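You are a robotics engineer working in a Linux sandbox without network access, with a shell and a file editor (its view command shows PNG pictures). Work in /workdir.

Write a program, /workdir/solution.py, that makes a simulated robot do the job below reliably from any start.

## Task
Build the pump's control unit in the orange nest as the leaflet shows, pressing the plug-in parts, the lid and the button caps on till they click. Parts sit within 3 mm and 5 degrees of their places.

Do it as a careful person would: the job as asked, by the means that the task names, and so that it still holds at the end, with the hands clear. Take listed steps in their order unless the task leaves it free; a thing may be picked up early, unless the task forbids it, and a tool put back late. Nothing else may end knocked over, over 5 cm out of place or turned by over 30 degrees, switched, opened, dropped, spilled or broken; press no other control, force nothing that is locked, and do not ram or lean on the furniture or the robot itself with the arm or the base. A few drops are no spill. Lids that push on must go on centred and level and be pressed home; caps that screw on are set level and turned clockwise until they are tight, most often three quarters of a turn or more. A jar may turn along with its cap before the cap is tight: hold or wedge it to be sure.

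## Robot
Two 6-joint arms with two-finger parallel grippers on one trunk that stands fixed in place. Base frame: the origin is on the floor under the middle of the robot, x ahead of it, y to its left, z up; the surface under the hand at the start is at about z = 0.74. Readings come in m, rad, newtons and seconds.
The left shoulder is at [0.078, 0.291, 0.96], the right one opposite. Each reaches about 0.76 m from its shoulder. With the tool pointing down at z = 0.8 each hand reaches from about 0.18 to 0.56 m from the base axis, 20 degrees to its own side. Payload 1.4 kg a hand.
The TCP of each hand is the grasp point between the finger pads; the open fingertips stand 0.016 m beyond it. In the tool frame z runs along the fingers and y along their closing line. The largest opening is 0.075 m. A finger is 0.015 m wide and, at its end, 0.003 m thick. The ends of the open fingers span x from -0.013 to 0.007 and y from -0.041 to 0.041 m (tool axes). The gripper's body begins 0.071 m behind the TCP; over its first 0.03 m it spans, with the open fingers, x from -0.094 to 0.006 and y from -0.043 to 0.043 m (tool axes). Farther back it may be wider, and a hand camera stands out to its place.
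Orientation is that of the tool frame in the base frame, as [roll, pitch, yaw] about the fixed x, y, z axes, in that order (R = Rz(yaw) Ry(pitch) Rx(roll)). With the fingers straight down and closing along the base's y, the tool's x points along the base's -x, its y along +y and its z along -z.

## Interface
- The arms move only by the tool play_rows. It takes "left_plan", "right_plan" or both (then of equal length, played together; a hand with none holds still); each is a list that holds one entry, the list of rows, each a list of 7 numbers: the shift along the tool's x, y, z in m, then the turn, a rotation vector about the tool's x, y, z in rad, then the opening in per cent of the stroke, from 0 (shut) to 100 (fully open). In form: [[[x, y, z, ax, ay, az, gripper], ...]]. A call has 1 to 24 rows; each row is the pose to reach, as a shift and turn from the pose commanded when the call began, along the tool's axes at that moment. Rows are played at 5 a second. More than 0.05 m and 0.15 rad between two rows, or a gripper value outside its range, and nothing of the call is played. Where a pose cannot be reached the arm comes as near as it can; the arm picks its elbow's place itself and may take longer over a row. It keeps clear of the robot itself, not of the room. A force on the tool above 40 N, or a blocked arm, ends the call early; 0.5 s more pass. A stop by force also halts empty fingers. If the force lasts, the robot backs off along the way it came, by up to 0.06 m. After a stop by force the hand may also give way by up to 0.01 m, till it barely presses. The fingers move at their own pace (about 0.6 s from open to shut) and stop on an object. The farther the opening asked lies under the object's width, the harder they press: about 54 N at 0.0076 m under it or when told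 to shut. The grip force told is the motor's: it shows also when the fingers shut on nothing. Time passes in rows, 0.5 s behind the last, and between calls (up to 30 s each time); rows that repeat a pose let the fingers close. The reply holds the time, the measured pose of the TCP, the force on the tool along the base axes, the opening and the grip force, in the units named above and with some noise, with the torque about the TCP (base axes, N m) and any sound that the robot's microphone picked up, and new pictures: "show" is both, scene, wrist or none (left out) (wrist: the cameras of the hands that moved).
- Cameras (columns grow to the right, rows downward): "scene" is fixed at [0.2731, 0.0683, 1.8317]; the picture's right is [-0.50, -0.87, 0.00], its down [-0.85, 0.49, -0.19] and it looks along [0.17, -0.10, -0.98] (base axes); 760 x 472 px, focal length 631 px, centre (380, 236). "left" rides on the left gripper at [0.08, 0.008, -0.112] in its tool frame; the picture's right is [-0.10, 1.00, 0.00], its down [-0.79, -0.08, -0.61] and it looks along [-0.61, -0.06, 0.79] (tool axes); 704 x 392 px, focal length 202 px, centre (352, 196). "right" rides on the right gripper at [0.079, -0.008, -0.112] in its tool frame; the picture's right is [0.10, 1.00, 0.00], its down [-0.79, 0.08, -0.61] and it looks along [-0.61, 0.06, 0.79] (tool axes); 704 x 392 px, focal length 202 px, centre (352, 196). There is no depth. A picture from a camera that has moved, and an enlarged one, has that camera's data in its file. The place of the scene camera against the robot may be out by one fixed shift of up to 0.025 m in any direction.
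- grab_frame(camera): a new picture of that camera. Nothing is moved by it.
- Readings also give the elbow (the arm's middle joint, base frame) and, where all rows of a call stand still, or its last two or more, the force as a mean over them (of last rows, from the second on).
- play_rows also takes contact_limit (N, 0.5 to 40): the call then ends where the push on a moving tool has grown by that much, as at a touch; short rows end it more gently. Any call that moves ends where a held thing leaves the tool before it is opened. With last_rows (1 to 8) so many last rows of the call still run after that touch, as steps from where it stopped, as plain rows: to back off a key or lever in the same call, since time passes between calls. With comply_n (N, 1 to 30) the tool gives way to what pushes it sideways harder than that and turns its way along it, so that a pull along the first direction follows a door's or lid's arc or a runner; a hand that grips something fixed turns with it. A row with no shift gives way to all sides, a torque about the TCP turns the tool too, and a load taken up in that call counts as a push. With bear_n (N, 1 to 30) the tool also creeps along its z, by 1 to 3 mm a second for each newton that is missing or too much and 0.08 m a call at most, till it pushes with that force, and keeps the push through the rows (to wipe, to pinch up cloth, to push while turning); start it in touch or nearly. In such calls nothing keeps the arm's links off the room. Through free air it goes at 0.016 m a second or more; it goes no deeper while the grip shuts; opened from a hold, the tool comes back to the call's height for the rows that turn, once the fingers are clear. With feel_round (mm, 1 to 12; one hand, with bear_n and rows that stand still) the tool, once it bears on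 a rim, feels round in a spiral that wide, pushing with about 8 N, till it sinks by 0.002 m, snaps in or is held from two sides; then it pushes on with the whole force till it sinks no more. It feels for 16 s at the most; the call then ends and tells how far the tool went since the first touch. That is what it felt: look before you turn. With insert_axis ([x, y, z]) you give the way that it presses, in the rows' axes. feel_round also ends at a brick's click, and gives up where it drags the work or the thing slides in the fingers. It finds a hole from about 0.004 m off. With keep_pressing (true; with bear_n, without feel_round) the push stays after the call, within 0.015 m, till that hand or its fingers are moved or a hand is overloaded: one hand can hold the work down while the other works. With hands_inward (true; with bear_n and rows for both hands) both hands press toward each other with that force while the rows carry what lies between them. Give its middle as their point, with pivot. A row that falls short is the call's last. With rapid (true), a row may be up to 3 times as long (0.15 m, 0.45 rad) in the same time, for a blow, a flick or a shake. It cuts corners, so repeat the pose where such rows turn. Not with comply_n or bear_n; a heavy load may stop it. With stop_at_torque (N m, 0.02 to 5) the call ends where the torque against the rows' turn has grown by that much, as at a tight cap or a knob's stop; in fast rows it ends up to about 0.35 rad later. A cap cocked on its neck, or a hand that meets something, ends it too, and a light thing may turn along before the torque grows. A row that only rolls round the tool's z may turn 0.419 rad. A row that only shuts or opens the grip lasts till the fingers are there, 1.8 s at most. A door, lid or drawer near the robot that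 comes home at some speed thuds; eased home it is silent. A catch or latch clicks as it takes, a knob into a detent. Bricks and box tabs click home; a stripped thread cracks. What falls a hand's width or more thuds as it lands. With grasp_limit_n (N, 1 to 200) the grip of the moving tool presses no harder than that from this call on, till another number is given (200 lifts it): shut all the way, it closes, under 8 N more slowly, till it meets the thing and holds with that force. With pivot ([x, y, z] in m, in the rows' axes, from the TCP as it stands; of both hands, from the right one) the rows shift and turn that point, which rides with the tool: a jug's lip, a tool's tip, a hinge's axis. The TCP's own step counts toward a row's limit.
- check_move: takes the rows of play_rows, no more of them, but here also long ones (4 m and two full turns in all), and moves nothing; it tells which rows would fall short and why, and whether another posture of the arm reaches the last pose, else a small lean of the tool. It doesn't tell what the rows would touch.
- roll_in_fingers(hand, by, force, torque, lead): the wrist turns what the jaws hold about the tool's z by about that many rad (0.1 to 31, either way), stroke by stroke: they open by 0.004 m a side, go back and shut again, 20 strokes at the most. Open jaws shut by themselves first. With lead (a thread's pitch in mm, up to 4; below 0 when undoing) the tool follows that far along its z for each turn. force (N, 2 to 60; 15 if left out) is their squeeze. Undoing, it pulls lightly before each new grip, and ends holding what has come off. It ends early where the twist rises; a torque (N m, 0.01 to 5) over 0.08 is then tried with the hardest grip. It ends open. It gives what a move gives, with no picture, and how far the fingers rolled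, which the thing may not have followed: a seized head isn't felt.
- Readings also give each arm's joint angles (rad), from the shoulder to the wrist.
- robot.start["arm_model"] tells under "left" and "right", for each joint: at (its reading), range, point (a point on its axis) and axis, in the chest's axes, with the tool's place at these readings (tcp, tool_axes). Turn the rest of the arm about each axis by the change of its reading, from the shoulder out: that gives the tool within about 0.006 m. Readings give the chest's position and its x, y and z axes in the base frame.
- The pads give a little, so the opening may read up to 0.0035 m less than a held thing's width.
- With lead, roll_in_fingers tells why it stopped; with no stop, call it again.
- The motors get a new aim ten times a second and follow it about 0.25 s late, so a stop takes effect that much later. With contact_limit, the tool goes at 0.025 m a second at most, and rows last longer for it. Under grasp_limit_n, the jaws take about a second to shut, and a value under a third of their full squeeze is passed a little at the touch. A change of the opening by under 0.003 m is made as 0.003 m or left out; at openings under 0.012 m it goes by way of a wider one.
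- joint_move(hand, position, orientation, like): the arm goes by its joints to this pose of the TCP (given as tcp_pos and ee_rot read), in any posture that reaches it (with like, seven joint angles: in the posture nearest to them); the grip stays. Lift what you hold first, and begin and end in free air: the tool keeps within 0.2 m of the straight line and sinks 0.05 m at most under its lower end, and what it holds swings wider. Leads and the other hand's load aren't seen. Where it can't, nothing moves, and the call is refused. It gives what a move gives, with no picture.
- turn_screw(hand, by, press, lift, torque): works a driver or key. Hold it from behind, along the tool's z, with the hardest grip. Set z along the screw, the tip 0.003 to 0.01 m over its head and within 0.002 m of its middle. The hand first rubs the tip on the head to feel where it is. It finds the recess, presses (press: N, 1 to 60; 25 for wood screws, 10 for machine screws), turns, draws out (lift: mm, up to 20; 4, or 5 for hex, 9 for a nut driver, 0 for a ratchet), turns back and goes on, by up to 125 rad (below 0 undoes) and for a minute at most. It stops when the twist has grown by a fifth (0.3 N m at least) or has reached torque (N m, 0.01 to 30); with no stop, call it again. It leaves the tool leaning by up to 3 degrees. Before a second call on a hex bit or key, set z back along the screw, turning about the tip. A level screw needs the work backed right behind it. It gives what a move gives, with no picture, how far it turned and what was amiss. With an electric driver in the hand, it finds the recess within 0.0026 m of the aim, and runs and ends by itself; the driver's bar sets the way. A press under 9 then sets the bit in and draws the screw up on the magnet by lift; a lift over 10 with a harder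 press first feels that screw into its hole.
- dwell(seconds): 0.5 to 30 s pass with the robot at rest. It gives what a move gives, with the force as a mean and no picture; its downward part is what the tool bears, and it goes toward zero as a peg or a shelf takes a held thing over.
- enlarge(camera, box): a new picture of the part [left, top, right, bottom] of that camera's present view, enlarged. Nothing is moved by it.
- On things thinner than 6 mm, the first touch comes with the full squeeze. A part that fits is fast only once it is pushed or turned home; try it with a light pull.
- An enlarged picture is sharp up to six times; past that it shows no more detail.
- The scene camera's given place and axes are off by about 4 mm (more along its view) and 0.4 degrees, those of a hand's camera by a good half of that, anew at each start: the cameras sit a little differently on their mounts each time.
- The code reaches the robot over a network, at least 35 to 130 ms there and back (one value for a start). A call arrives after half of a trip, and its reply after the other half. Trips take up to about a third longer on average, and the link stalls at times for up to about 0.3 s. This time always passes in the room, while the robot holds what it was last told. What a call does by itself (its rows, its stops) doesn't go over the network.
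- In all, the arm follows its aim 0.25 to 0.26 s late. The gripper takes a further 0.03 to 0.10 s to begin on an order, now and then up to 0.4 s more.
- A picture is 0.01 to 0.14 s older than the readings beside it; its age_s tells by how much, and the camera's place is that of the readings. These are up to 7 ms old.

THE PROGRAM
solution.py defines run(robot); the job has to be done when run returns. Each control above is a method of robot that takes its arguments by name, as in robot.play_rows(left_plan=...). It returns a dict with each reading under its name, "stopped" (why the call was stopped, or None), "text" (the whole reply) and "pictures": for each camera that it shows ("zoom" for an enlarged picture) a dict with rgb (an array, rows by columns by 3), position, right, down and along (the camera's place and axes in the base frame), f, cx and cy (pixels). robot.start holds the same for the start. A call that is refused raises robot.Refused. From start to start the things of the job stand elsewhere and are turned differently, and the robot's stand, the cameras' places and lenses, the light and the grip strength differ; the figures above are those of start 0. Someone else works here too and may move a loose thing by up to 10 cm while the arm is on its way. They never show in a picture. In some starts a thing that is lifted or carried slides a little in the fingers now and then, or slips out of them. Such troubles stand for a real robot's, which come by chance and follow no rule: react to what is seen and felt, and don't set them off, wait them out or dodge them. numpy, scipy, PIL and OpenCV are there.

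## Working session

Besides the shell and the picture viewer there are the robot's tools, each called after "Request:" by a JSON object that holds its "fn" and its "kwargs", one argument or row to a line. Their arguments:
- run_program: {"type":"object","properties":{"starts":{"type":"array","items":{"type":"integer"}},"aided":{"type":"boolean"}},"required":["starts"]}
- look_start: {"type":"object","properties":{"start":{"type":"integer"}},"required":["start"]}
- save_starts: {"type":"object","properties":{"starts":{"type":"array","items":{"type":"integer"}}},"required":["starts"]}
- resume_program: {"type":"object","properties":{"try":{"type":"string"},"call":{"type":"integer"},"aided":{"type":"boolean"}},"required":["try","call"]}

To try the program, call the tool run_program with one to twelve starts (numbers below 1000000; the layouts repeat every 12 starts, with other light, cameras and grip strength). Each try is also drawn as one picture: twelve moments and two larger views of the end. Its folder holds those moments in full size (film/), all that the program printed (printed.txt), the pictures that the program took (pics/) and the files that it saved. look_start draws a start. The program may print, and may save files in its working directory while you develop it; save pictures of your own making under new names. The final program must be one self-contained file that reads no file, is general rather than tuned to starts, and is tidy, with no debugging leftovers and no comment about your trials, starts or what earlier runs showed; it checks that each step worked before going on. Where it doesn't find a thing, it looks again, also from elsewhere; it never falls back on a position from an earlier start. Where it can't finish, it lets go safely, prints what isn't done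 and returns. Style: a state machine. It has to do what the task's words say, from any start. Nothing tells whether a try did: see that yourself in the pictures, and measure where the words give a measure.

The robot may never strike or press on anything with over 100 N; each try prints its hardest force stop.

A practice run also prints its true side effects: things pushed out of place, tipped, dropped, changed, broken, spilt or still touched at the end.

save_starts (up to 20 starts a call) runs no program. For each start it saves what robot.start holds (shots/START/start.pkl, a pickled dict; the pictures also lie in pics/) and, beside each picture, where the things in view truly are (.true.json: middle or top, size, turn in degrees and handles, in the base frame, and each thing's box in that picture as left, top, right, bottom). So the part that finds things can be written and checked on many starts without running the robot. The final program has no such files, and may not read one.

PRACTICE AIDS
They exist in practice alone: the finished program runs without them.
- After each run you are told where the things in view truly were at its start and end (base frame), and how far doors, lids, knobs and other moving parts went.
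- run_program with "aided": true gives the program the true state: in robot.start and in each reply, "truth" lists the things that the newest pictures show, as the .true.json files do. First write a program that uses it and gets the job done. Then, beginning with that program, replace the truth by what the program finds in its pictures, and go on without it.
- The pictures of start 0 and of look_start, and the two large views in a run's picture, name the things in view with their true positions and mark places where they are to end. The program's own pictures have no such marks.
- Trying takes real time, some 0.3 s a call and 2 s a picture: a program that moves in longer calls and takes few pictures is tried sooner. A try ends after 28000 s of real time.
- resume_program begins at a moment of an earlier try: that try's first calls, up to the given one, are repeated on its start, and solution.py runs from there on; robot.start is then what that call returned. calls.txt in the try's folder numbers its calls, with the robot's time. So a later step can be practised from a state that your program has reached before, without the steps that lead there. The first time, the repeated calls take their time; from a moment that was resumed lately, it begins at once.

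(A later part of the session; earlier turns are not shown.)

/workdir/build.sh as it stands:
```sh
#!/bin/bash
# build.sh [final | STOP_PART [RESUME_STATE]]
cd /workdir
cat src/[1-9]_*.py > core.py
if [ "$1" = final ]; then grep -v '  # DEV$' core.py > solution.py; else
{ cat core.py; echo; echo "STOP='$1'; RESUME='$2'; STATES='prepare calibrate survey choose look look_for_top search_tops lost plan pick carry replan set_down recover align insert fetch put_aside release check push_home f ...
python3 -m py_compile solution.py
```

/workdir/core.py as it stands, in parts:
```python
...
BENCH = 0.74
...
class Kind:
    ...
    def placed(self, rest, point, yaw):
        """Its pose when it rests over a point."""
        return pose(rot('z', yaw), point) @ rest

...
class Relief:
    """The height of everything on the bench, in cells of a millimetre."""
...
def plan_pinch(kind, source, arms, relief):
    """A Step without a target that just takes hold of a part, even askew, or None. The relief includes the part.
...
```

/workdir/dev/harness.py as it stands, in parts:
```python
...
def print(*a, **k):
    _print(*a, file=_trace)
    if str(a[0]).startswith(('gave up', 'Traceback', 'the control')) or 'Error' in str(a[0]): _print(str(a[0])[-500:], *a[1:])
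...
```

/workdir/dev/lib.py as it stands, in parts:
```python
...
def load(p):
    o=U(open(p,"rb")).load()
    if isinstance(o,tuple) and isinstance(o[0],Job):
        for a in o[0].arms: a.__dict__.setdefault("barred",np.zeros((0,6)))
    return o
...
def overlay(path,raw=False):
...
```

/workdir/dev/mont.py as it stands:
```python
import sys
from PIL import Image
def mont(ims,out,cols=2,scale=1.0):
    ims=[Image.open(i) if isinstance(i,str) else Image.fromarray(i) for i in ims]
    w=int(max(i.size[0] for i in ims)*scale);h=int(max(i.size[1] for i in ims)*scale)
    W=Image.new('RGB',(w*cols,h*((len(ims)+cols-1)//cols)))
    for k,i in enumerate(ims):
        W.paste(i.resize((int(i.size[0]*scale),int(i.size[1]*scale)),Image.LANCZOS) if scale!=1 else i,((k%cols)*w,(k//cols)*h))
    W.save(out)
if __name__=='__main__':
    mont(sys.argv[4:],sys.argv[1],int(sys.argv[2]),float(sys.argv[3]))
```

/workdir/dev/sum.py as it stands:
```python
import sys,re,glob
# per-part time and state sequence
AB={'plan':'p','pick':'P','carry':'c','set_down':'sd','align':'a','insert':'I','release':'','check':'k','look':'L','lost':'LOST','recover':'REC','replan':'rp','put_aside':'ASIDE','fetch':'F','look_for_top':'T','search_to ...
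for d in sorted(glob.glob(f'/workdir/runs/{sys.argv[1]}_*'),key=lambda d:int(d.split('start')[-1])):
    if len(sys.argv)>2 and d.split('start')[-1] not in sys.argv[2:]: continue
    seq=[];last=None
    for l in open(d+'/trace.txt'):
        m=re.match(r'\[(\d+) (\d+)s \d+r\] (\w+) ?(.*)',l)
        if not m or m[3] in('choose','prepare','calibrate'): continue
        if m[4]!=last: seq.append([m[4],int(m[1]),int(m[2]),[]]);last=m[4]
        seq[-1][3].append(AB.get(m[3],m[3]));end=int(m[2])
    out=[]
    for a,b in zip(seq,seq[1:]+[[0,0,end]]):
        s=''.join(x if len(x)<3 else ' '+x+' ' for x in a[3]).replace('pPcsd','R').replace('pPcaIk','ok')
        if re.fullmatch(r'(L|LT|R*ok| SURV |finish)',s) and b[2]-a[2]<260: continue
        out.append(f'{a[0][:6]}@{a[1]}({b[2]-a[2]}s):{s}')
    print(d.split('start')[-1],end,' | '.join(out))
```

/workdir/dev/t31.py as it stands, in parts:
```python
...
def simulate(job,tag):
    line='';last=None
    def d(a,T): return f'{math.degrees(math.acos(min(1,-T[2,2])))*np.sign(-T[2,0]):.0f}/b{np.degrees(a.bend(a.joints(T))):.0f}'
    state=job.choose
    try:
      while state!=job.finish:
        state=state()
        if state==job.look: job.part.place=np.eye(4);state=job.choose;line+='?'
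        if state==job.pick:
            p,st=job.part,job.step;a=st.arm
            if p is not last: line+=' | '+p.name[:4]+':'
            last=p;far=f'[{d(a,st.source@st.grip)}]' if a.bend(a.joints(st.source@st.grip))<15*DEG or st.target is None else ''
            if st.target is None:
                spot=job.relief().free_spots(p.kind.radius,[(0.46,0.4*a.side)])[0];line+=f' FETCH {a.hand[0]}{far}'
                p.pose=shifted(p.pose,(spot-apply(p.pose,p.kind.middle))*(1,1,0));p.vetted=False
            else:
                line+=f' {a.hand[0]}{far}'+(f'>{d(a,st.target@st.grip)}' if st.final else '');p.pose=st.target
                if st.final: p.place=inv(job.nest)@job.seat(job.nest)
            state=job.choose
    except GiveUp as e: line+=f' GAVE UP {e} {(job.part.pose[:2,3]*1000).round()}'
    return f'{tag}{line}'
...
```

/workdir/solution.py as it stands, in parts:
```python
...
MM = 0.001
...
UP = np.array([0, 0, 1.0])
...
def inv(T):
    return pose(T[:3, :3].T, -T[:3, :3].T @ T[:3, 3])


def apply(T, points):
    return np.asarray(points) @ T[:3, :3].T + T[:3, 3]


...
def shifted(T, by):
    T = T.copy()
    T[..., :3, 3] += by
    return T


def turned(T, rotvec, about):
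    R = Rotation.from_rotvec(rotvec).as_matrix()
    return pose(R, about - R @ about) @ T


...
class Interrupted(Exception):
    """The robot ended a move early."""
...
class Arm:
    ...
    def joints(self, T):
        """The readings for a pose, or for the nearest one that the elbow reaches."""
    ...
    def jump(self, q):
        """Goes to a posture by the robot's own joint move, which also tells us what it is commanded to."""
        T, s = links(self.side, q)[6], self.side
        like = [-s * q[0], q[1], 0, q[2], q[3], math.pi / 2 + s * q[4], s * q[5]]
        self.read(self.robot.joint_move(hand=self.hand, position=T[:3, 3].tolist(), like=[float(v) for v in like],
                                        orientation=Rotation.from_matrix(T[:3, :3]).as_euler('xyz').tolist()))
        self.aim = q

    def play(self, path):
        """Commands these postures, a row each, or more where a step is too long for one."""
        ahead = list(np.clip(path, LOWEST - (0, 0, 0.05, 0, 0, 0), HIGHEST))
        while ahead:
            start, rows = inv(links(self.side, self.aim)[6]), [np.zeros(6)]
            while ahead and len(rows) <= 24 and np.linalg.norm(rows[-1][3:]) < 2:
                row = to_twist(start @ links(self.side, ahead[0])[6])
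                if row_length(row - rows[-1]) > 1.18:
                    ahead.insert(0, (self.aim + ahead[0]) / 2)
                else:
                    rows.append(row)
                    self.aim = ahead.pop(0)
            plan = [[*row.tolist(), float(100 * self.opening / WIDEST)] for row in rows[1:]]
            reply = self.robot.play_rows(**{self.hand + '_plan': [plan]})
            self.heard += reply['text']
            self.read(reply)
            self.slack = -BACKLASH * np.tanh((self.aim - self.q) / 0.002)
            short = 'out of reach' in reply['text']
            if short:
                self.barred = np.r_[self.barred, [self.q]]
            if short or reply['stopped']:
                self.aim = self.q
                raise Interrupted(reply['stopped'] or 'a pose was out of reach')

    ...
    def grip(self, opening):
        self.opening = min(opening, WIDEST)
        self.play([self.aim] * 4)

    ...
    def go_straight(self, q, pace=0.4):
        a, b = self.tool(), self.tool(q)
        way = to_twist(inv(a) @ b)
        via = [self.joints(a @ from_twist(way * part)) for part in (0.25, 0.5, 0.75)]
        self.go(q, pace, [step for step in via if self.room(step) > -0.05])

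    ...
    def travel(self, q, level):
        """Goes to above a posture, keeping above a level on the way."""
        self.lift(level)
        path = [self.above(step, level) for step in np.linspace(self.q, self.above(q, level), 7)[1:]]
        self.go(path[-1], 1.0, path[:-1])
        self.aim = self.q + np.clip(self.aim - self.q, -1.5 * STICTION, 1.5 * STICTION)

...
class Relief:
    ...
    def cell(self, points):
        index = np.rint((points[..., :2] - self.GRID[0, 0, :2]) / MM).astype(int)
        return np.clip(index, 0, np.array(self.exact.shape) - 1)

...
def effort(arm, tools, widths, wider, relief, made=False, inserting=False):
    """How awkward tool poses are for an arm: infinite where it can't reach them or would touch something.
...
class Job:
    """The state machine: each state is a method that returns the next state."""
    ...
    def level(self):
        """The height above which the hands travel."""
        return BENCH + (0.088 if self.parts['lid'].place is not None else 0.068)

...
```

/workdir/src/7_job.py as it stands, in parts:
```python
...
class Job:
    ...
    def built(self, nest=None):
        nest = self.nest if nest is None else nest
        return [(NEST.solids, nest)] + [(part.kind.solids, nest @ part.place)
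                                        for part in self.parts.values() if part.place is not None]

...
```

```bash
cd /workdir/dev && sed -i 's/free_spots(p.kind.radius,\[(0.46,0.4\*a.side)\])\[0\]/free_spots(p.kind.radius,(0.46,0.4*a.side))[0][0]/' t31.py && cat > t34.py <<'EOF'
from lib import *
import multiprocessing as mp
job=load(sorted(glob.glob('/workdir/runs/031_start43/state_*.pkl'))[-1])[0]
def one(a):
    name,x,seed=a
    rng=np.random.default_rng(seed);kind=job.parts[name].kind
    T=kind.placed(kind.rests[rng.integers(len(kind.rests))],(x,rng.uniform(-0.4,0.4),BENCH),rng.uniform(0,6.28))
    s=plan_pinch(kind,T,job.arms,Relief(job.nest,job.built()+[(kind.solids,T)]))
    return s is not None
if __name__=='__main__':
    with mp.Pool(2) as p:
        for name in ('display','red cap','relay','capacitor'):
            print(name,[(x,sum(p.map(one,[(name,x,k) for k in range(8)]))) for x in (0.18,0.19,0.2,0.215,0.23)])
EOF
time python3 t34.py
```

```text
display [(0.18, 4), (0.19, 6), (0.2, 6), (0.215, 8), (0.23, 8)]
red cap [(0.18, 4), (0.19, 5), (0.2, 8), (0.215, 8), (0.23, 8)]
relay [(0.18, 4), (0.19, 5), (0.2, 8), (0.215, 8), (0.23, 8)]
capacitor [(0.18, 4), (0.19, 5), (0.2, 8), (0.215, 8), (0.23, 8)]
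real	2m0.456s
user	3m18.736s
sys	0m10.393s
```

```bash
cd /workdir && ./build.sh
```

```text
(no output)
```

Request:
{"fn": "run_program", "kwargs": {
  "starts": [91,79,55,43,63,65,33,18],
  "aided": true
}}

```text
start 91: the program ran to its end; ended at 1547 s after 754 calls; force stops 0; side effects: none; picture: runs/033_start91/film.png
truly, at the start (base frame, m): black case middle [0.497, 0.311, 0.75], turned 96.0 degrees; heat sink middle [0.301, 0.311, 0.756], turned 91.0 degrees; circuit board middle [0.624, 0.289, 0.754], turned 0.0 degrees; capacitor middle [0.311, -0.112, 0.75], turned -100.0 degrees; relay middle [0.449, -0.224, 0.746], turned 165.0 degrees; fuse carrier middle [0.632, 0.062, 0.746], turned 67.0 degrees; number display middle [0.693, -0.021, 0.749], turned 49.0 degrees; blue lid middle [0.579, -0.097, 0.763], turned -113.0 degrees; red button cap middle [0.522, -0.229, 0.746], turned -72.0 degrees; yellow button cap middle [0.583, -0.296, 0.746], turned -58.0 degrees; white button cap middle [0.365, 0.105, 0.746], turned 120.0 degrees; white button cap middle [0.449, -0.078, 0.746], turned 34.0 degrees
truly, at the end (base frame, m): black case middle [0.519, 0.1, 0.758], turned -90.0 degrees; circuit board middle [0.519, 0.09, 0.771], turned -90.0 degrees; fuse carrier middle [0.531, 0.055, 0.768], turned 90.0 degrees; number display middle [0.547, 0.103, 0.776], turned -90.0 degrees; blue lid middle [0.528, 0.101, 0.785], turned -90.0 degrees; red button cap middle [0.499, 0.145, 0.804], turned 110.0 degrees; yellow button cap middle [0.499, 0.115, 0.804], turned 173.0 degrees; white button cap middle [0.5, 0.055, 0.804], turned -162.0 degrees; white button cap middle [0.5, 0.085, 0.804], turned 33.0 degrees
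the control unit is built

start 79: the program ran to its end; ended at 1366 s after 693 calls; force stops 0; side effects: none; picture: runs/033_start79/film.png
truly, at the start (base frame, m): black case middle [0.497, 0.311, 0.75], turned 96.0 degrees; heat sink middle [0.301, 0.311, 0.756], turned 91.0 degrees; circuit board middle [0.624, 0.289, 0.754], turned 0.0 degrees; capacitor middle [0.311, -0.112, 0.75], turned -100.0 degrees; relay middle [0.449, -0.224, 0.746], turned 165.0 degrees; fuse carrier middle [0.632, 0.062, 0.746], turned 67.0 degrees; number display middle [0.693, -0.021, 0.749], turned 49.0 degrees; blue lid middle [0.579, -0.097, 0.763], turned -113.0 degrees; red button cap middle [0.522, -0.229, 0.746], turned -72.0 degrees; yellow button cap middle [0.583, -0.296, 0.746], turned -58.0 degrees; white button cap middle [0.365, 0.105, 0.746], turned 120.0 degrees; white button cap middle [0.449, -0.078, 0.746], turned 34.0 degrees
truly, at the end (base frame, m): black case middle [0.52, 0.1, 0.758], turned -90.0 degrees; circuit board middle [0.52, 0.09, 0.771], turned -90.0 degrees; fuse carrier middle [0.532, 0.055, 0.768], turned 91.0 degrees; number display middle [0.548, 0.103, 0.776], turned 90.0 degrees; blue lid middle [0.529, 0.1, 0.785], turned -90.0 degrees; red button cap middle [0.5, 0.145, 0.804], turned 120.0 degrees; yellow button cap middle [0.5, 0.115, 0.804], turned -151.0 degrees; white button cap middle [0.5, 0.055, 0.804], turned -38.0 degrees; white button cap middle [0.5, 0.085, 0.804], turned -89.0 degrees
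the control unit is built

start 55: the program ran to its end; ended at 1387 s after 706 calls; force stops 0; side effects: none; picture: runs/033_start55/film.png
truly, at the start (base frame, m): black case middle [0.497, 0.311, 0.75], turned 96.0 degrees; heat sink middle [0.301, 0.311, 0.756], turned 91.0 degrees; circuit board middle [0.624, 0.289, 0.754], turned 0.0 degrees; capacitor middle [0.311, -0.112, 0.75], turned -100.0 degrees; relay middle [0.449, -0.224, 0.746], turned 165.0 degrees; fuse carrier middle [0.632, 0.062, 0.746], turned 67.0 degrees; number display middle [0.693, -0.021, 0.749], turned 49.0 degrees; blue lid middle [0.579, -0.097, 0.763], turned -113.0 degrees; red button cap middle [0.522, -0.229, 0.746], turned -72.0 degrees; yellow button cap middle [0.583, -0.296, 0.746], turned -58.0 degrees; white button cap middle [0.365, 0.105, 0.746], turned 120.0 degrees; white button cap middle [0.449, -0.078, 0.746], turned 34.0 degrees
truly, at the end (base frame, m): black case middle [0.519, 0.1, 0.758], turned -90.0 degrees; circuit board middle [0.52, 0.09, 0.771], turned -90.0 degrees; fuse carrier middle [0.532, 0.055, 0.768], turned 91.0 degrees; number display middle [0.548, 0.103, 0.776], turned 90.0 degrees; blue lid middle [0.528, 0.1, 0.785], turned -90.0 degrees; red button cap middle [0.499, 0.145, 0.804], turned -82.0 degrees; yellow button cap middle [0.499, 0.115, 0.804], turned -139.0 degrees; white button cap middle [0.5, 0.055, 0.804], turned -43.0 degrees; white button cap middle [0.499, 0.085, 0.804], turned 35.0 degrees
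the control unit is built

start 43: the program ran to its end; ended at 1844 s after 859 calls; force stops 0; side effects: none; picture: runs/033_start43/film.png
truly, at the start (base frame, m): black case middle [0.497, 0.311, 0.75], turned 96.0 degrees; heat sink middle [0.301, 0.311, 0.756], turned 91.0 degrees; circuit board middle [0.624, 0.289, 0.754], turned 0.0 degrees; capacitor middle [0.311, -0.112, 0.75], turned -100.0 degrees; relay middle [0.449, -0.224, 0.746], turned 165.0 degrees; fuse carrier middle [0.632, 0.062, 0.746], turned 67.0 degrees; number display middle [0.693, -0.021, 0.749], turned 49.0 degrees; blue lid middle [0.579, -0.097, 0.763], turned -113.0 degrees; red button cap middle [0.522, -0.229, 0.746], turned -72.0 degrees; yellow button cap middle [0.583, -0.296, 0.746], turned -58.0 degrees; white button cap middle [0.365, 0.105, 0.746], turned 120.0 degrees; white button cap middle [0.449, -0.078, 0.746], turned 34.0 degrees
truly, at the end (base frame, m): black case middle [0.519, 0.1, 0.758], turned -90.0 degrees; heat sink middle [0.519, 0.153, 0.768], turned -90.0 degrees; circuit board middle [0.519, 0.09, 0.771], turned -90.0 degrees; capacitor middle [0.492, 0.057, 0.774], turned 58.0 degrees; relay middle [0.485, 0.115, 0.771], turned -89.0 degrees; fuse carrier middle [0.531, 0.055, 0.768], turned -90.0 degrees; number display middle [0.547, 0.103, 0.776], turned 90.0 degrees; blue lid middle [0.528, 0.101, 0.785], turned -89.0 degrees; yellow button cap middle [0.499, 0.115, 0.804], turned -173.0 degrees; white button cap middle [0.5, 0.085, 0.804], turned 123.0 degrees; white button cap middle [0.5, 0.055, 0.804], turned 34.0 degrees
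the control unit is built

start 63: the program ran to its end; ended at 1444 s after 740 calls; force stops 0; side effects: none; picture: runs/033_start63/film.png
truly, at the start (base frame, m): black case middle [0.29, 0.307, 0.75], turned -119.0 degrees; heat sink middle [0.477, 0.483, 0.756], turned 155.0 degrees; circuit board middle [0.569, 0.283, 0.754], turned 19.0 degrees; capacitor middle [0.632, -0.285, 0.75], turned -42.0 degrees; relay middle [0.475, -0.034, 0.746], turned 90.0 degrees; fuse carrier middle [0.438, -0.117, 0.746], turned 101.0 degrees; number display middle [0.35, -0.125, 0.749], turned -70.0 degrees; blue lid middle [0.608, -0.159, 0.763], turned -88.0 degrees; red button cap middle [0.405, 0.037, 0.746], turned -48.0 degrees; yellow button cap middle [0.467, -0.226, 0.746], turned -51.0 degrees; white button cap middle [0.591, -0.411, 0.746], turned -83.0 degrees; white button cap middle [0.518, -0.258, 0.746], turned 23.0 degrees
truly, at the end (base frame, m): black case middle [0.519, 0.1, 0.758], turned -90.0 degrees; heat sink middle [0.519, 0.153, 0.768], turned 90.0 degrees; circuit board middle [0.519, 0.09, 0.771], turned -90.0 degrees; number display middle [0.547, 0.103, 0.776], turned -90.0 degrees; blue lid middle [0.528, 0.1, 0.785], turned -90.0 degrees; red button cap middle [0.499, 0.145, 0.804], turned 150.0 degrees; yellow button cap middle [0.499, 0.115, 0.804], turned -87.0 degrees; white button cap middle [0.5, 0.055, 0.804], turned -37.0 degrees; white button cap middle [0.499, 0.085, 0.804], turned -169.0 degrees
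the control unit is built

start 65: the program ran to its end; ended at 1372 s after 691 calls; force stops 0; side effects: none; picture: runs/033_start65/film.png
truly, at the start (base frame, m): black case middle [0.485, 0.345, 0.75], turned 168.0 degrees; heat sink middle [0.422, 0.526, 0.756], turned -145.0 degrees; circuit board middle [0.68, 0.417, 0.754], turned 141.0 degrees; capacitor middle [0.425, 0.113, 0.75], turned -40.0 degrees; relay middle [0.445, 0.221, 0.746], turned 117.0 degrees; fuse carrier middle [0.439, 0.172, 0.746], turned -154.0 degrees; number display middle [0.525, -0.04, 0.749], turned 82.0 degrees; blue lid middle [0.656, -0.074, 0.763], turned 102.0 degrees; red button cap middle [0.442, -0.119, 0.746], turned -63.0 degrees; yellow button cap middle [0.456, -0.009, 0.746], turned 18.0 degrees; white button cap middle [0.344, -0.01, 0.746], turned 46.0 degrees; white button cap middle [0.361, 0.039, 0.746], turned -175.0 degrees
truly, at the end (base frame, m): black case middle [0.57, 0.15, 0.758], turned -90.0 degrees; circuit board middle [0.569, 0.14, 0.771], turned -90.0 degrees; number display middle [0.597, 0.153, 0.776], turned -90.0 degrees; blue lid middle [0.579, 0.15, 0.785], turned -90.0 degrees; red button cap middle [0.55, 0.195, 0.804], turned -94.0 degrees; yellow button cap middle [0.55, 0.165, 0.804], turned 42.0 degrees; white button cap middle [0.55, 0.135, 0.804], turned -81.0 degrees; white button cap middle [0.55, 0.105, 0.804], turned 176.0 degrees
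the control unit is built

start 33: the program ran to its end; ended at 1542 s after 788 calls; force stops 0; side effects: none; picture: runs/033_start33/film.png
truly, at the start (base frame, m): black case middle [0.457, 0.551, 0.75], turned 80.0 degrees; heat sink middle [0.285, 0.307, 0.756], turned -34.0 degrees; circuit board middle [0.607, 0.391, 0.754], turned 83.0 degrees; capacitor middle [0.438, 0.265, 0.75], turned -99.0 degrees; relay middle [0.498, -0.304, 0.746], turned -123.0 degrees; fuse carrier middle [0.252, -0.145, 0.746], turned -73.0 degrees; number display middle [0.656, -0.126, 0.749], turned 97.0 degrees; blue lid middle [0.555, -0.068, 0.763], turned 95.0 degrees; red button cap middle [0.435, -0.127, 0.746], turned -32.0 degrees; yellow button cap middle [0.73, -0.163, 0.746], turned -20.0 degrees; white button cap middle [0.53, -0.219, 0.746], turned -4.0 degrees; white button cap middle [0.649, 0.092, 0.746], turned 85.0 degrees
truly, at the end (base frame, m): black case middle [0.519, 0.15, 0.758], turned -90.0 degrees; number display middle [0.547, 0.153, 0.776], turned -90.0 degrees; blue lid middle [0.528, 0.15, 0.785], turned -89.0 degrees; red button cap middle [0.499, 0.195, 0.804], turned -75.0 degrees; yellow button cap middle [0.499, 0.165, 0.804], turned -119.0 degrees; white button cap middle [0.5, 0.105, 0.804], turned 163.0 degrees; white button cap middle [0.5, 0.135, 0.804], turned 133.0 degrees
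the control unit is built

start 18: the program ran to its end; ended at 1425 s after 716 calls; force stops 0; side effects: none; picture: runs/033_start18/film.png
truly, at the start (base frame, m): black case middle [0.389, 0.128, 0.75], turned -90.0 degrees; heat sink middle [0.636, 0.168, 0.756], turned -37.0 degrees; circuit board middle [0.417, 0.311, 0.754], turned 92.0 degrees; capacitor middle [0.4, -0.212, 0.75], turned 158.0 degrees; relay middle [0.272, -0.147, 0.746], turned -78.0 degrees; fuse carrier middle [0.314, -0.298, 0.746], turned -95.0 degrees; number display middle [0.371, -0.062, 0.749], turned 85.0 degrees; blue lid middle [0.567, -0.269, 0.763], turned -41.0 degrees; red button cap middle [0.639, -0.076, 0.746], turned 81.0 degrees; yellow button cap middle [0.413, -0.424, 0.746], turned -145.0 degrees; white button cap middle [0.533, -0.387, 0.746], turned -179.0 degrees; white button cap middle [0.597, -0.456, 0.746], turned 150.0 degrees
truly, at the end (base frame, m): black case middle [0.52, -0.05, 0.758], turned -90.0 degrees; circuit board middle [0.519, -0.06, 0.771], turned -90.0 degrees; capacitor middle [0.493, -0.092, 0.775], turned 38.0 degrees; relay middle [0.485, -0.036, 0.771], turned 90.0 degrees; fuse carrier middle [0.531, -0.095, 0.768], turned -90.0 degrees; number display middle [0.547, -0.047, 0.776], turned 90.0 degrees; blue lid middle [0.529, -0.05, 0.785], turned -90.0 degrees; red button cap middle [0.5, -0.005, 0.804], turned 34.0 degrees; yellow button cap middle [0.5, -0.035, 0.804], turned 136.0 degrees; white button cap middle [0.5, -0.065, 0.804], turned 39.0 degrees; white button cap middle [0.499, -0.095, 0.804], turned 112.0 degrees
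the control unit is built
```

```bash
cd /workdir && python3 dev/sum.py 033 | cut -c1-220 | head -40; grep -c "out of reach" runs/033_start*/trace.txt; grep -h "interrupted" runs/033_start*/trace.txt | cut -c1-70 | sed -E 's/row [0-9]+//' | sort | uniq -c; grep -h "thud" runs/033_start*/trace.txt | wc -l; grep -n "red cap" runs/033_start43/trace.txt | tail -12 | cut -c1-160
```

```text
18 1419 second@680(61s):ok finish 
33 1534 first @86(60s):FPc ASIDE sdLT | fuse c@323(213s):RRpPc REC  LOST LRok | lid@508(138s):RpPc REC  LOST Lok | first @665(123s):R REC  LOST LRok | second@731(106s):Rok finish 
43 1838 displa@87(0s):F | lid@87(48s):FPc ASIDE sdL | displa@107(44s):FPc ASIDE sdL | case@128(178s):pPc REC  LOST LpP LOST LpPc REC  LOST SNpP LOST Lok | heat s@207(238s):pPca REC  LOST SNRRok | fuse c@443(292s):pPc REC
55 1381 displa@83(0s):F | lid@83(46s):FPc ASIDE sdL | displa@101(44s):FPc ASIDE sdL | second@674(58s):ok finish 
63 1437 heat s@115(81s):pPc REC  LOST Lok | capaci@188(171s):pPc REC  LOST LRRok | lid@489(104s):pPc REC  LOST Lok | first @631(133s):RpPcaIacaIk | second@703(67s):ok finish 
65 1363 second@644(80s):ok finish 
79 1360 displa@85(0s):F | lid@85(45s):FPc ASIDE sdL | displa@103(45s):FPc ASIDE sdL | lid@455(109s):pP LOST LRok | second@648(80s):ok finish 
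91 1540 displa@87(0s):F | lid@87(49s):FPc ASIDE sdL | displa@107(45s):FPc ASIDE sdL | second@720(58s):ok finish 
runs/033_start18/trace.txt:0
runs/033_start33/trace.txt:0
runs/033_start43/trace.txt:0
runs/033_start55/trace.txt:0
runs/033_start63/trace.txt:0
runs/033_start65/trace.txt:0
runs/033_start79/trace.txt:0
runs/033_start91/trace.txt:0
      2 move interrupted: stopped in  (left hand): the held thing left t
      6 move interrupted: stopped in  (left hand): the held thing left th
      2 move interrupted: stopped in  (right hand): the held thing left 
0
427:[710 1556s 1715r] set_down red cap
428:[717 1570s 1726r] choose red cap
429:[717 1570s 1726r] plan red cap
431:[717 1570s 1727r] pick red cap
433:[727 1593s 1741r] carry red cap
435:[730 1599s 1748r] align red cap
442:[739 1612s 1764r] insert red cap
448:[742 1619s 1774r] release red cap
449:[746 1627s 1780r] check red cap
450:red cap: check [-0.2   0.12  1.68] [-0.12 -0.11  0.  ] 0.68 True
451:the red cap is in place and has clicked
453:[748 1628s 1782r] choose red cap
```

View /workdir/runs/033_start43/film.png

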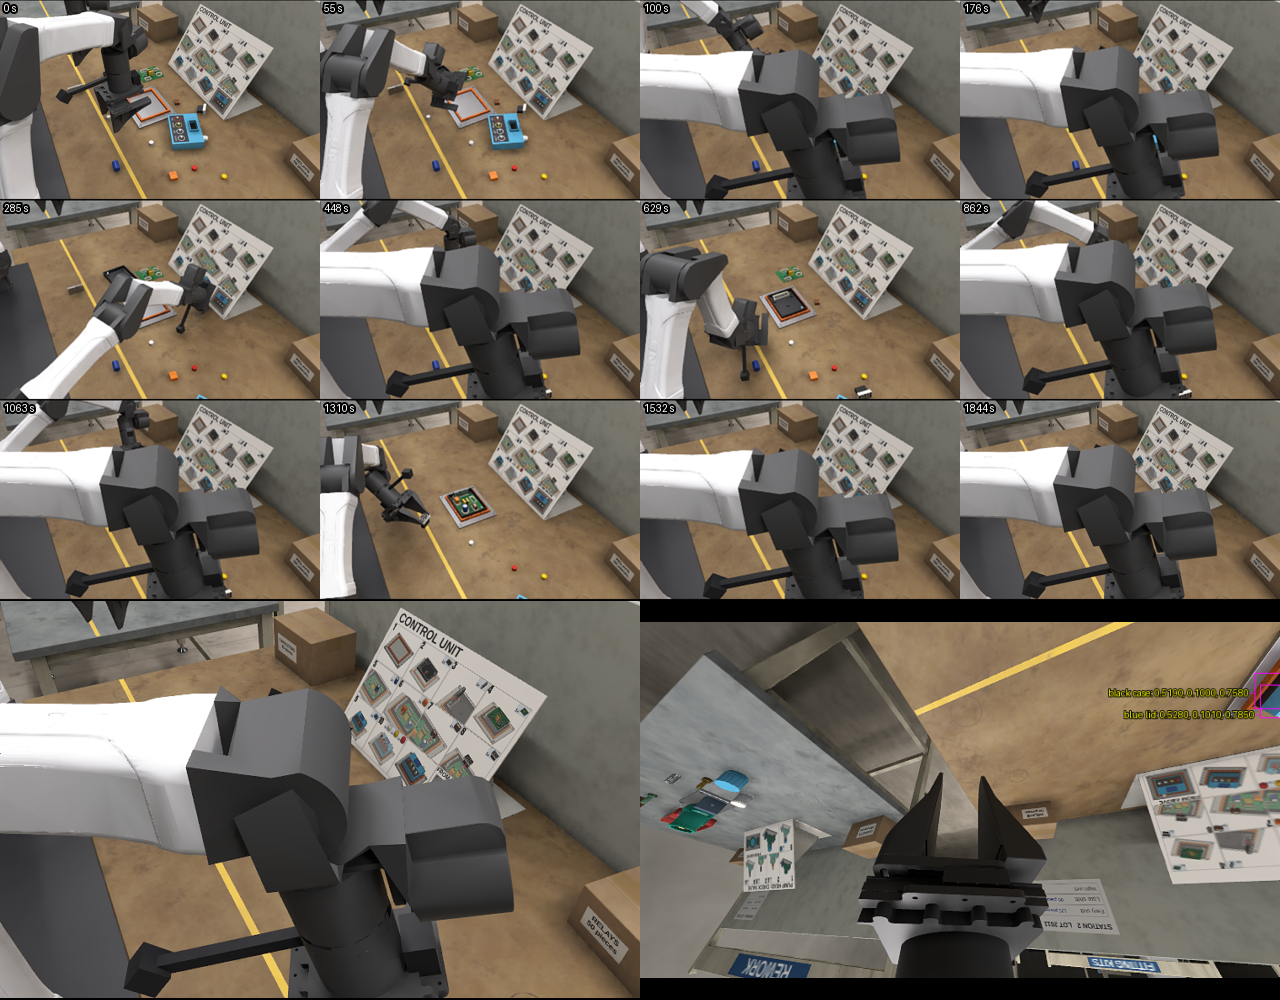

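```bash
cd /workdir/dev && python3 - <<'EOF'
from lib import *
log,truth=load('/workdir/runs/033_start43/log.pkl')
for n,t in truth['red button cap'][-3:]: print(n,t.get('middle'))
print(log[-1][0])
f=sorted(glob.glob('/workdir/runs/033_start43/fit_*.pkl'))[-1];print(f)
mont([overlay(f,True),cv2.imread('/workdir/runs/033_start43/pics/'+sorted(x for x in os.listdir('/workdir/runs/033_start43/pics') if x.endswith('png'))[-2])[...,::-1].copy()],'/workdir/v/o.png',2,0.9)
EOF
sed -n '/] choose first white/,$p' ../runs/033_start43/trace.txt | tail -75 | grep -v "^   \(off\|pressed\|lowered\|borne\)\|^      fit" | cut -c1-150 | tail -42
```

```text
857 None
858 None
859 None
859
/workdir/runs/033_start43/fit_0857_check.pkl
[760 1656s 1801r] carry yellow cap
[763 1661s 1808r] set_down yellow cap
[770 1676s 1822r] choose yellow cap
[770 1676s 1822r] plan yellow cap
      left w=16 [344   1 758] tilt 0 q [-43  51  82  47   0  39] -> SEAT [498 113 816] tilt 0 q [-29  53  66  62   0 -95]
[770 1676s 1822r] pick yellow cap
[780 1699s 1839r] carry yellow cap
[784 1706s 1849r] align yellow cap
[792 1720s 1867r] insert yellow cap
      > 795 heard: snap
[795 1727s 1876r] release yellow cap
[799 1734s 1883r] check yellow cap
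yellow cap: check [-0.2   0.05  1.27] [-0.26  0.04  0.  ] 0.73 True
the yellow cap is in place and has clicked
[801 1736s 1885r] choose yellow cap
[801 1736s 1885r] plan first white cap
      left w=16 [363 106 758] tilt 0 q [-40  38 109  34   0 -83] -> SEAT [498  83 816] tilt 0 q [-32  57  58  66   0 -91]
[801 1736s 1885r] pick first white cap
[809 1752s 1896r] carry first white cap
[812 1756s 1902r] align first white cap
[819 1767s 1915r] insert first white cap
      > 822 heard: snap
[822 1774s 1925r] release first white cap
[825 1780s 1931r] check first white cap
first white cap: check [-0.11  0.08  1.27] [-0.15 -0.55  0.03] 0.75 True
the first white cap is in place and has clicked
[827 1782s 1933r] choose first white cap
[827 1782s 1933r] plan second white cap
      left w=16 [448 -80 760] tilt -10 q [-38  67  54  55 -10 112] -> SEAT [499  53 817] tilt -10 q [-21  57  59  63 -10  93]
[827 1782s 1934r] pick second white cap
[836 1802s 1947r] carry second white cap
[839 1807s 1953r] align second white cap
[848 1822s 1968r] insert second white cap
      > 851 heard: snap
[851 1828s 1977r] release second white cap
[855 1836s 1983r] check second white cap
second white cap: check [ 0.34 -0.02  2.17] [-0.28 -0.02  0.03] 0.75 True
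the second white cap is in place and has clicked
[857 1838s 1986r] choose second white cap
[857 1838s 1986r] finish second white cap
the control unit is built
```

View /workdir/v/o.png

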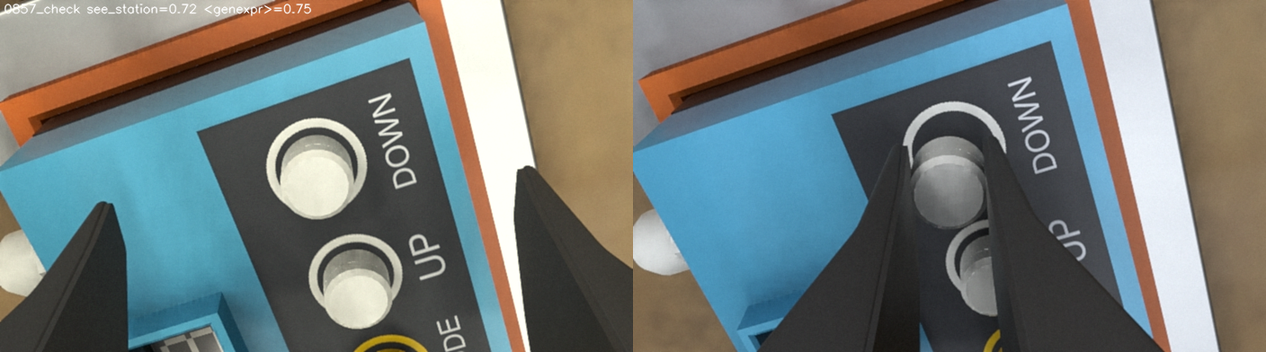

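```bash
cd /workdir/dev && python3 - <<'EOF'
from lib import *
log,truth=load('/workdir/runs/033_start43/log.pkl')
for n,t in truth['red button cap'][-3:]: print(n,t)
EOF
```

```text
857 {'name': 'red button cap', 'centre': [0.499, 0.145, 0.804], 'size': [0.016, 0.016, 0.012], 'yaw': 111.0, 'tilt': 0, 'foot_top_z': [0.798, 0.81]}
858 {'name': 'red button cap', 'centre': [0.499, 0.145, 0.804], 'size': [0.016, 0.016, 0.012], 'yaw': 111.0, 'tilt': 0, 'foot_top_z': [0.798, 0.81]}
859 {'name': 'red button cap', 'centre': [0.499, 0.145, 0.804], 'size': [0.016, 0.016, 0.012], 'yaw': 111.0, 'tilt': 0, 'foot_top_z': [0.798, 0.81]}
```

```bash
cd /workdir && cp -r src v/src_B && ./build.sh final && cp solution.py v/final_B.py && cat > dev/e8.py <<'EOF'

import os
LIMIT, PART_LIMIT = 3200, 600
_START = int(os.getcwd().split('start')[-1]) if 'start' in os.getcwd() else 0
_rng = np.random.default_rng(_START)
_carry = Job.carry
def carry(self):
    part, step, arm = self.part, self.step, self.arm
    k = list(self.parts).index(part.name)
    if (k + _START) % 3 == 0 and not part.tries.get('forced'):
        part.tries['forced'] = 1
        relief = self.relief()
        tool = step.source @ inv(self.in_hand); middle = apply(step.source, part.kind.middle)
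        for _ in range(400):
            spot = np.array([0.178 + part.kind.radius * 0.8 + _rng.uniform(0, 0.05), _rng.uniform(-0.45, 0.45), BENCH])
            T = shifted(turned(tool, UP * _rng.uniform(-3, 3), middle), (spot - middle) * (1, 1, 0) + 0.012 * UP)
            free = relief.exact[tuple(relief.cell(apply(T @ self.in_hand, part.kind.corners)).T)].max() < BENCH + MM
            if free and effort(arm, T[None], np.array([step.width]), 0.02, relief, True)[0] < 5:
                arm.travel(arm.joints(T), self.level())
                arm.go_straight(arm.joints(T), 0.4)
                print('FORCED DROP', part.name, spot)
                arm.grip(step.width + 0.02)
                raise Interrupted('forced')
    return _carry(self)
Job.carry = carry
EOF
EXP=e8 ./build.sh && cd dev && python3 - <<'EOF'
from lib import *
import collections,re
keys=collections.Counter()
for d in sorted(glob.glob('/workdir/runs/02[2-7]_start*')):
    try: log,truth=load(d+'/log.pkl')
    except Exception: continue
    for n,name,kw,r in log:
        if name in('play_rows','joint_move'):
            for k in r: keys[re.sub(r'[0-9]+','N',k).replace('left','H').replace('right','H')[:70]]+=1
print(keys.most_common(60))
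EOF
```

```text
[('H_tcp_pos', 81968), ('H_ee_rot', 81968), ('H_contact_force', 81968), ('H_wrist_torque', 81968), ('H_gripper_width', 81968), ('H_gripper_force', 81968), ('H_joint angles', 81968), ('H_elbow', 81968), ('stopped', 40984), ('clock', 40984), ('chest position', 40984), ('chest axes', 40984), ('truth', 40984), ("H joints allow a turn about the tool's z of", 40880), ('H_mean force', 6654), ('stops so far', 5274), ('heard', 362), ('H hand out of reach, approached as far as the arm can', 331), ('stopped in row N (H hand)', 110), ('the H forearm leant on something, up to N N', 15), ('the H upper arm leant on something, up to N N', 1)]
```

Request:
{"fn": "run_program", "kwargs": {
  "starts": [24,25,26,27,28,30],
  "aided": true
}}

```text
start 24: the program ran to its end; ended at 1845 s after 918 calls; force stops 0; side effects: none; picture: runs/034_start24/film.png
truly, at the start (base frame, m): black case middle [0.447, 0.318, 0.75], turned -103.0 degrees; heat sink middle [0.634, 0.463, 0.756], turned 100.0 degrees; circuit board middle [0.631, 0.285, 0.754], turned -40.0 degrees; capacitor middle [0.387, 0.016, 0.75], turned -155.0 degrees; relay middle [0.475, -0.042, 0.746], turned -124.0 degrees; fuse carrier middle [0.74, -0.192, 0.746], turned 107.0 degrees; number display middle [0.419, -0.114, 0.749], turned 140.0 degrees; blue lid middle [0.607, -0.128, 0.763], turned 64.0 degrees; red button cap middle [0.33, 0.02, 0.746], turned -21.0 degrees; yellow button cap middle [0.638, 0.036, 0.746], turned 165.0 degrees; white button cap middle [0.425, -0.252, 0.746], turned -120.0 degrees; white button cap middle [0.446, -0.311, 0.746], turned -106.0 degrees
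truly, at the end (base frame, m): black case middle [0.52, 0.1, 0.758], turned -90.0 degrees; number display middle [0.548, 0.103, 0.776], turned 90.0 degrees; blue lid middle [0.529, 0.1, 0.785], turned -90.0 degrees; red button cap middle [0.5, 0.145, 0.804], turned 28.0 degrees; yellow button cap middle [0.5, 0.115, 0.804], turned 20.0 degrees; white button cap middle [0.5, 0.055, 0.804], turned 88.0 degrees; white button cap middle [0.5, 0.085, 0.804], turned 133.0 degrees
the control unit is built

start 25: the program ran to its end; ended at 1674 s after 814 calls; force stops 0; side effects: none; picture: runs/034_start25/film.png
truly, at the start (base frame, m): black case middle [0.549, 0.215, 0.75], turned -170.0 degrees; heat sink middle [0.674, 0.196, 0.756], turned -16.0 degrees; circuit board middle [0.578, 0.409, 0.754], turned -115.0 degrees; capacitor middle [0.382, 0.187, 0.75], turned -39.0 degrees; relay middle [0.38, -0.017, 0.746], turned -121.0 degrees; fuse carrier middle [0.574, -0.42, 0.746], turned -159.0 degrees; number display middle [0.329, -0.338, 0.749], turned 9.0 degrees; blue lid middle [0.618, -0.184, 0.763], turned 42.0 degrees; red button cap middle [0.332, 0.022, 0.746], turned -146.0 degrees; yellow button cap middle [0.327, -0.088, 0.746], turned 179.0 degrees; white button cap middle [0.401, -0.106, 0.746], turned -23.0 degrees; white button cap middle [0.511, -0.408, 0.746], turned -164.0 degrees
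truly, at the end (base frame, m): black case middle [0.52, 0.05, 0.758], turned -90.0 degrees; number display middle [0.547, 0.053, 0.776], turned -90.0 degrees; blue lid middle [0.529, 0.051, 0.785], turned -90.0 degrees; red button cap middle [0.499, 0.095, 0.804], turned -51.0 degrees; yellow button cap middle [0.5, 0.065, 0.804], turned 36.0 degrees; white button cap middle [0.5, 0.005, 0.804], turned -130.0 degrees; white button cap middle [0.5, 0.035, 0.804], turned -136.0 degrees
the control unit is built

start 26: the program ran to its end; ended at 1903 s after 931 calls; force stops 0; side effects: none; picture: runs/034_start26/film.png
truly, at the start (base frame, m): black case middle [0.371, 0.178, 0.75], turned 32.0 degrees; heat sink middle [0.604, 0.142, 0.756], turned 25.0 degrees; circuit board middle [0.568, 0.247, 0.754], turned -165.0 degrees; capacitor middle [0.306, -0.282, 0.75], turned 76.0 degrees; relay middle [0.361, -0.397, 0.746], turned 145.0 degrees; fuse carrier middle [0.439, -0.438, 0.746], turned -12.0 degrees; number display middle [0.239, -0.108, 0.749], turned -114.0 degrees; blue lid middle [0.584, -0.218, 0.763], turned 105.0 degrees; red button cap middle [0.607, -0.456, 0.746], turned -14.0 degrees; yellow button cap middle [0.456, -0.261, 0.746], turned 115.0 degrees; white button cap middle [0.262, -0.201, 0.746], turned -171.0 degrees; white button cap middle [0.342, -0.138, 0.746], turned 176.0 degrees
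truly, at the end (base frame, m): black case middle [0.519, -0.001, 0.758], turned -90.0 degrees; heat sink middle [0.519, 0.051, 0.768], turned -90.0 degrees; circuit board middle [0.52, -0.011, 0.771], turned -90.0 degrees; number display middle [0.547, 0.002, 0.776], turned 90.0 degrees; blue lid middle [0.528, -0.001, 0.785], turned -90.0 degrees; red button cap middle [0.499, 0.044, 0.804], turned 43.0 degrees; yellow button cap middle [0.499, 0.014, 0.804], turned 133.0 degrees; white button cap middle [0.499, -0.016, 0.804], turned -141.0 degrees; white button cap middle [0.5, -0.046, 0.804], turned 162.0 degrees
the control unit is built

start 27: the program ran to its end; ended at 1630 s after 812 calls; force stops 0; side effects: none; picture: runs/034_start27/film.png
truly, at the start (base frame, m): black case middle [0.29, 0.307, 0.75], turned -119.0 degrees; heat sink middle [0.477, 0.483, 0.756], turned 155.0 degrees; circuit board middle [0.569, 0.283, 0.754], turned 19.0 degrees; capacitor middle [0.632, -0.285, 0.75], turned -42.0 degrees; relay middle [0.475, -0.034, 0.746], turned 90.0 degrees; fuse carrier middle [0.438, -0.117, 0.746], turned 101.0 degrees; number display middle [0.35, -0.125, 0.749], turned -70.0 degrees; blue lid middle [0.608, -0.159, 0.763], turned -88.0 degrees; red button cap middle [0.405, 0.037, 0.746], turned -48.0 degrees; yellow button cap middle [0.467, -0.226, 0.746], turned -51.0 degrees; white button cap middle [0.591, -0.411, 0.746], turned -83.0 degrees; white button cap middle [0.518, -0.258, 0.746], turned 23.0 degrees
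truly, at the end (base frame, m): black case middle [0.519, 0.1, 0.758], turned -90.0 degrees; number display middle [0.548, 0.103, 0.776], turned -90.0 degrees; blue lid middle [0.528, 0.1, 0.785], turned -90.0 degrees; red button cap middle [0.499, 0.145, 0.804], turned 148.0 degrees; yellow button cap middle [0.499, 0.115, 0.804], turned -76.0 degrees; white button cap middle [0.5, 0.055, 0.804], turned 16.0 degrees; white button cap middle [0.5, 0.085, 0.804], turned -25.0 degrees
the control unit is built

start 28: the program ran to its end; ended at 1542 s after 769 calls; force stops 0; side effects: none; picture: runs/034_start28/film.png
truly, at the start (base frame, m): black case middle [0.313, 0.242, 0.75], turned 16.0 degrees; heat sink middle [0.606, 0.239, 0.756], turned 101.0 degrees; circuit board middle [0.629, 0.467, 0.754], turned 95.0 degrees; capacitor middle [0.646, 0.102, 0.75], turned -117.0 degrees; relay middle [0.518, -0.284, 0.746], turned 47.0 degrees; fuse carrier middle [0.354, -0.149, 0.746], turned 55.0 degrees; number display middle [0.409, -0.018, 0.749], turned -68.0 degrees; blue lid middle [0.558, -0.066, 0.763], turned 18.0 degrees; red button cap middle [0.292, -0.01, 0.746], turned 137.0 degrees; yellow button cap middle [0.496, -0.384, 0.746], turned -41.0 degrees; white button cap middle [0.735, -0.16, 0.746], turned 19.0 degrees; white button cap middle [0.497, -0.239, 0.746], turned 20.0 degrees
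truly, at the end (base frame, m): black case middle [0.519, 0.1, 0.758], turned -90.0 degrees; number display middle [0.547, 0.102, 0.776], turned 89.0 degrees; blue lid middle [0.528, 0.101, 0.785], turned -90.0 degrees; red button cap middle [0.499, 0.145, 0.804], turned 55.0 degrees; yellow button cap middle [0.499, 0.115, 0.804], turned -154.0 degrees; white button cap middle [0.5, 0.055, 0.804], turned -113.0 degrees; white button cap middle [0.5, 0.085, 0.804], turned -123.0 degrees
the control unit is built

start 30: the program ran to its end; ended at 1673 s after 842 calls; force stops 0; side effects: none; picture: runs/034_start30/film.png
truly, at the start (base frame, m): black case middle [0.389, 0.128, 0.75], turned -90.0 degrees; heat sink middle [0.636, 0.168, 0.756], turned -37.0 degrees; circuit board middle [0.417, 0.311, 0.754], turned 92.0 degrees; capacitor middle [0.4, -0.212, 0.75], turned 158.0 degrees; relay middle [0.272, -0.147, 0.746], turned -78.0 degrees; fuse carrier middle [0.314, -0.298, 0.746], turned -95.0 degrees; number display middle [0.371, -0.062, 0.749], turned 85.0 degrees; blue lid middle [0.567, -0.269, 0.763], turned -41.0 degrees; red button cap middle [0.639, -0.076, 0.746], turned 81.0 degrees; yellow button cap middle [0.413, -0.424, 0.746], turned -145.0 degrees; white button cap middle [0.533, -0.387, 0.746], turned -179.0 degrees; white button cap middle [0.597, -0.456, 0.746], turned 150.0 degrees
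truly, at the end (base frame, m): black case middle [0.519, -0.05, 0.758], turned -90.0 degrees; circuit board middle [0.519, -0.061, 0.771], turned -90.0 degrees; number display middle [0.547, -0.049, 0.776], turned 90.0 degrees; blue lid middle [0.528, -0.05, 0.785], turned -90.0 degrees; red button cap middle [0.499, -0.006, 0.804], turned -118.0 degrees; yellow button cap middle [0.499, -0.036, 0.804], turned 165.0 degrees; white button cap middle [0.5, -0.096, 0.804], turned 41.0 degrees; white button cap middle [0.499, -0.066, 0.804], turned 131.0 degrees
the control unit is built
```

```bash
cd /workdir && grep -h "FORCED" runs/034_start*/trace.txt | tr '\n' ';' | sed 's/FORCED DROP //g'; echo; grep -h "interrupted" runs/034_start*/trace.txt | cut -c1-70 | sed -E 's/row [0-9]+//' | sort | uniq -c; grep -h "thud\|leant" runs/03[34]_start*/trace.txt | cut -c1-150| head; python3 dev/sum.py 034 | cut -c1-420; cd dev; python3 - <<'EOF'
from lib import *
for d in sorted(glob.glob('/workdir/runs/02[2-8]_start*')):
    try: log,truth=load(d+'/log.pkl')
    except Exception: continue
    hits=[(n,k[:50]) for n,name,kw,r in log for k in r if 'leant' in k]
    if hits: print(os.path.basename(d),len(hits),hits[0])
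EOF
```

```text
case [0.26 0.37 0.74];capacitor [0.23 0.32 0.74];display [ 0.24 -0.35  0.74];yellow cap [0.23 0.24 0.74];board [0.27 0.08 0.74];fuse carrier [0.24 0.13 0.74];red cap [0.22 0.1  0.74];second white cap [ 0.23 -0.05  0.74];relay [0.2  0.1  0.74];lid [0.28 0.16 0.74];first white cap [ 0.22 -0.28  0.74];case [0.29 0.37 0.74];capacitor [ 0.24 -0.42  0.74];display [ 0.25 -0.1   0.74];yellow cap [0.19 0.11 0.74];board [0.28 0.35 0.74];fuse carrier [ 0.23 -0.15  0.74];red cap [0.22 0.17 0.74];second white cap [0.22 0.04 0.74];case [0.29 0.1  0.74];capacitor [ 0.21 -0.16  0.74];display [ 0.22 -0.08  0.74];yellow cap [ 0.21 -0.15  0.74];
      6 move interrupted: a pose was out of reach
     23 move interrupted: forced
      3 move interrupted: stopped in  (left hand): the held thing left t
      3 move interrupted: stopped in  (left hand): the held thing left th
      2 move interrupted: stopped in  (right hand): the held thing left t
24 1839 case@80(112s):pPc REC  LOST Lok | board@179(96s):pPc REC  LOST Lok | capaci@224(142s):pPc REC csdRok | fuse c@348(312s):pPRpP LOST LTpP LOST LR REC  LOST LpPc REC  LOST LTRok | displa@505(251s):pPc REC  LOST LRpPc REC  LOST LpPc REC  LOST LRok | lid@632(107s):pPc REC  LOST Lok | yellow@715(167s):pPc REC  LOST LpP REC  LOST LpP REC  LOST Lok | second@855(119s):Rok finish 
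25 1664 board@190(68s):pPc REC caIk | fuse c@340(137s):pPc REC csdok | lid@466(145s):RpP LOST Lok | red ca@538(210s):pPc REC  LOST LTRRok | second@720(197s):pPc REC  LOST LpP REC  LOST LpP REC  LOST LpP REC  LOST Lok finish 
26 1896 heat s@144(201s):pPc REC  LOST SNRRok | relay@340(201s):pPc REC c REC  LOST LRok | displa@505(166s):RpPcrpcsdok | lid@587(337s):pPc REC csdpPcaIaIacacacaIk | first @837(97s):pPc REC  LOST Lok | second@891(67s):ok finish 
27 1622 case@81(110s):pPc REC  LOST Lok | capaci@192(123s):pPc REC csdok | displa@408(121s):pPc REC csdok | yellow@555(315s):pPc REC  LOST LLLLLLLLLLLLLLLLLLL SURV LpP REC  LOST LLLLok PUSH k | second@779(63s):ok finish 
28 1536 yellow@84(18s):LL | second@95(7s):LL | lid@100(45s):FPc ASIDE sdL | board@177(101s):pPc REC csdok | fuse c@368(142s):pPc REC  LOST LTRok | red ca@538(104s):pP LOST LpPc REC  LOST Lok | second@702(132s):pPc REC  LOST Lok finish 
30 1667 case@80(112s):pPc REC  LOST Lok | capaci@227(175s):pPc REC csdRok | displa@495(160s):pPc REC csdok | yellow@671(169s):pPc REC  LOST LLLLLLLLLok | second@804(63s):ok finish 
022_start18 13 (1391, 'the left forearm leant on something, up to 25 N')
027_start63 3 (182, 'the left upper arm leant on something, up to 9 N')
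```

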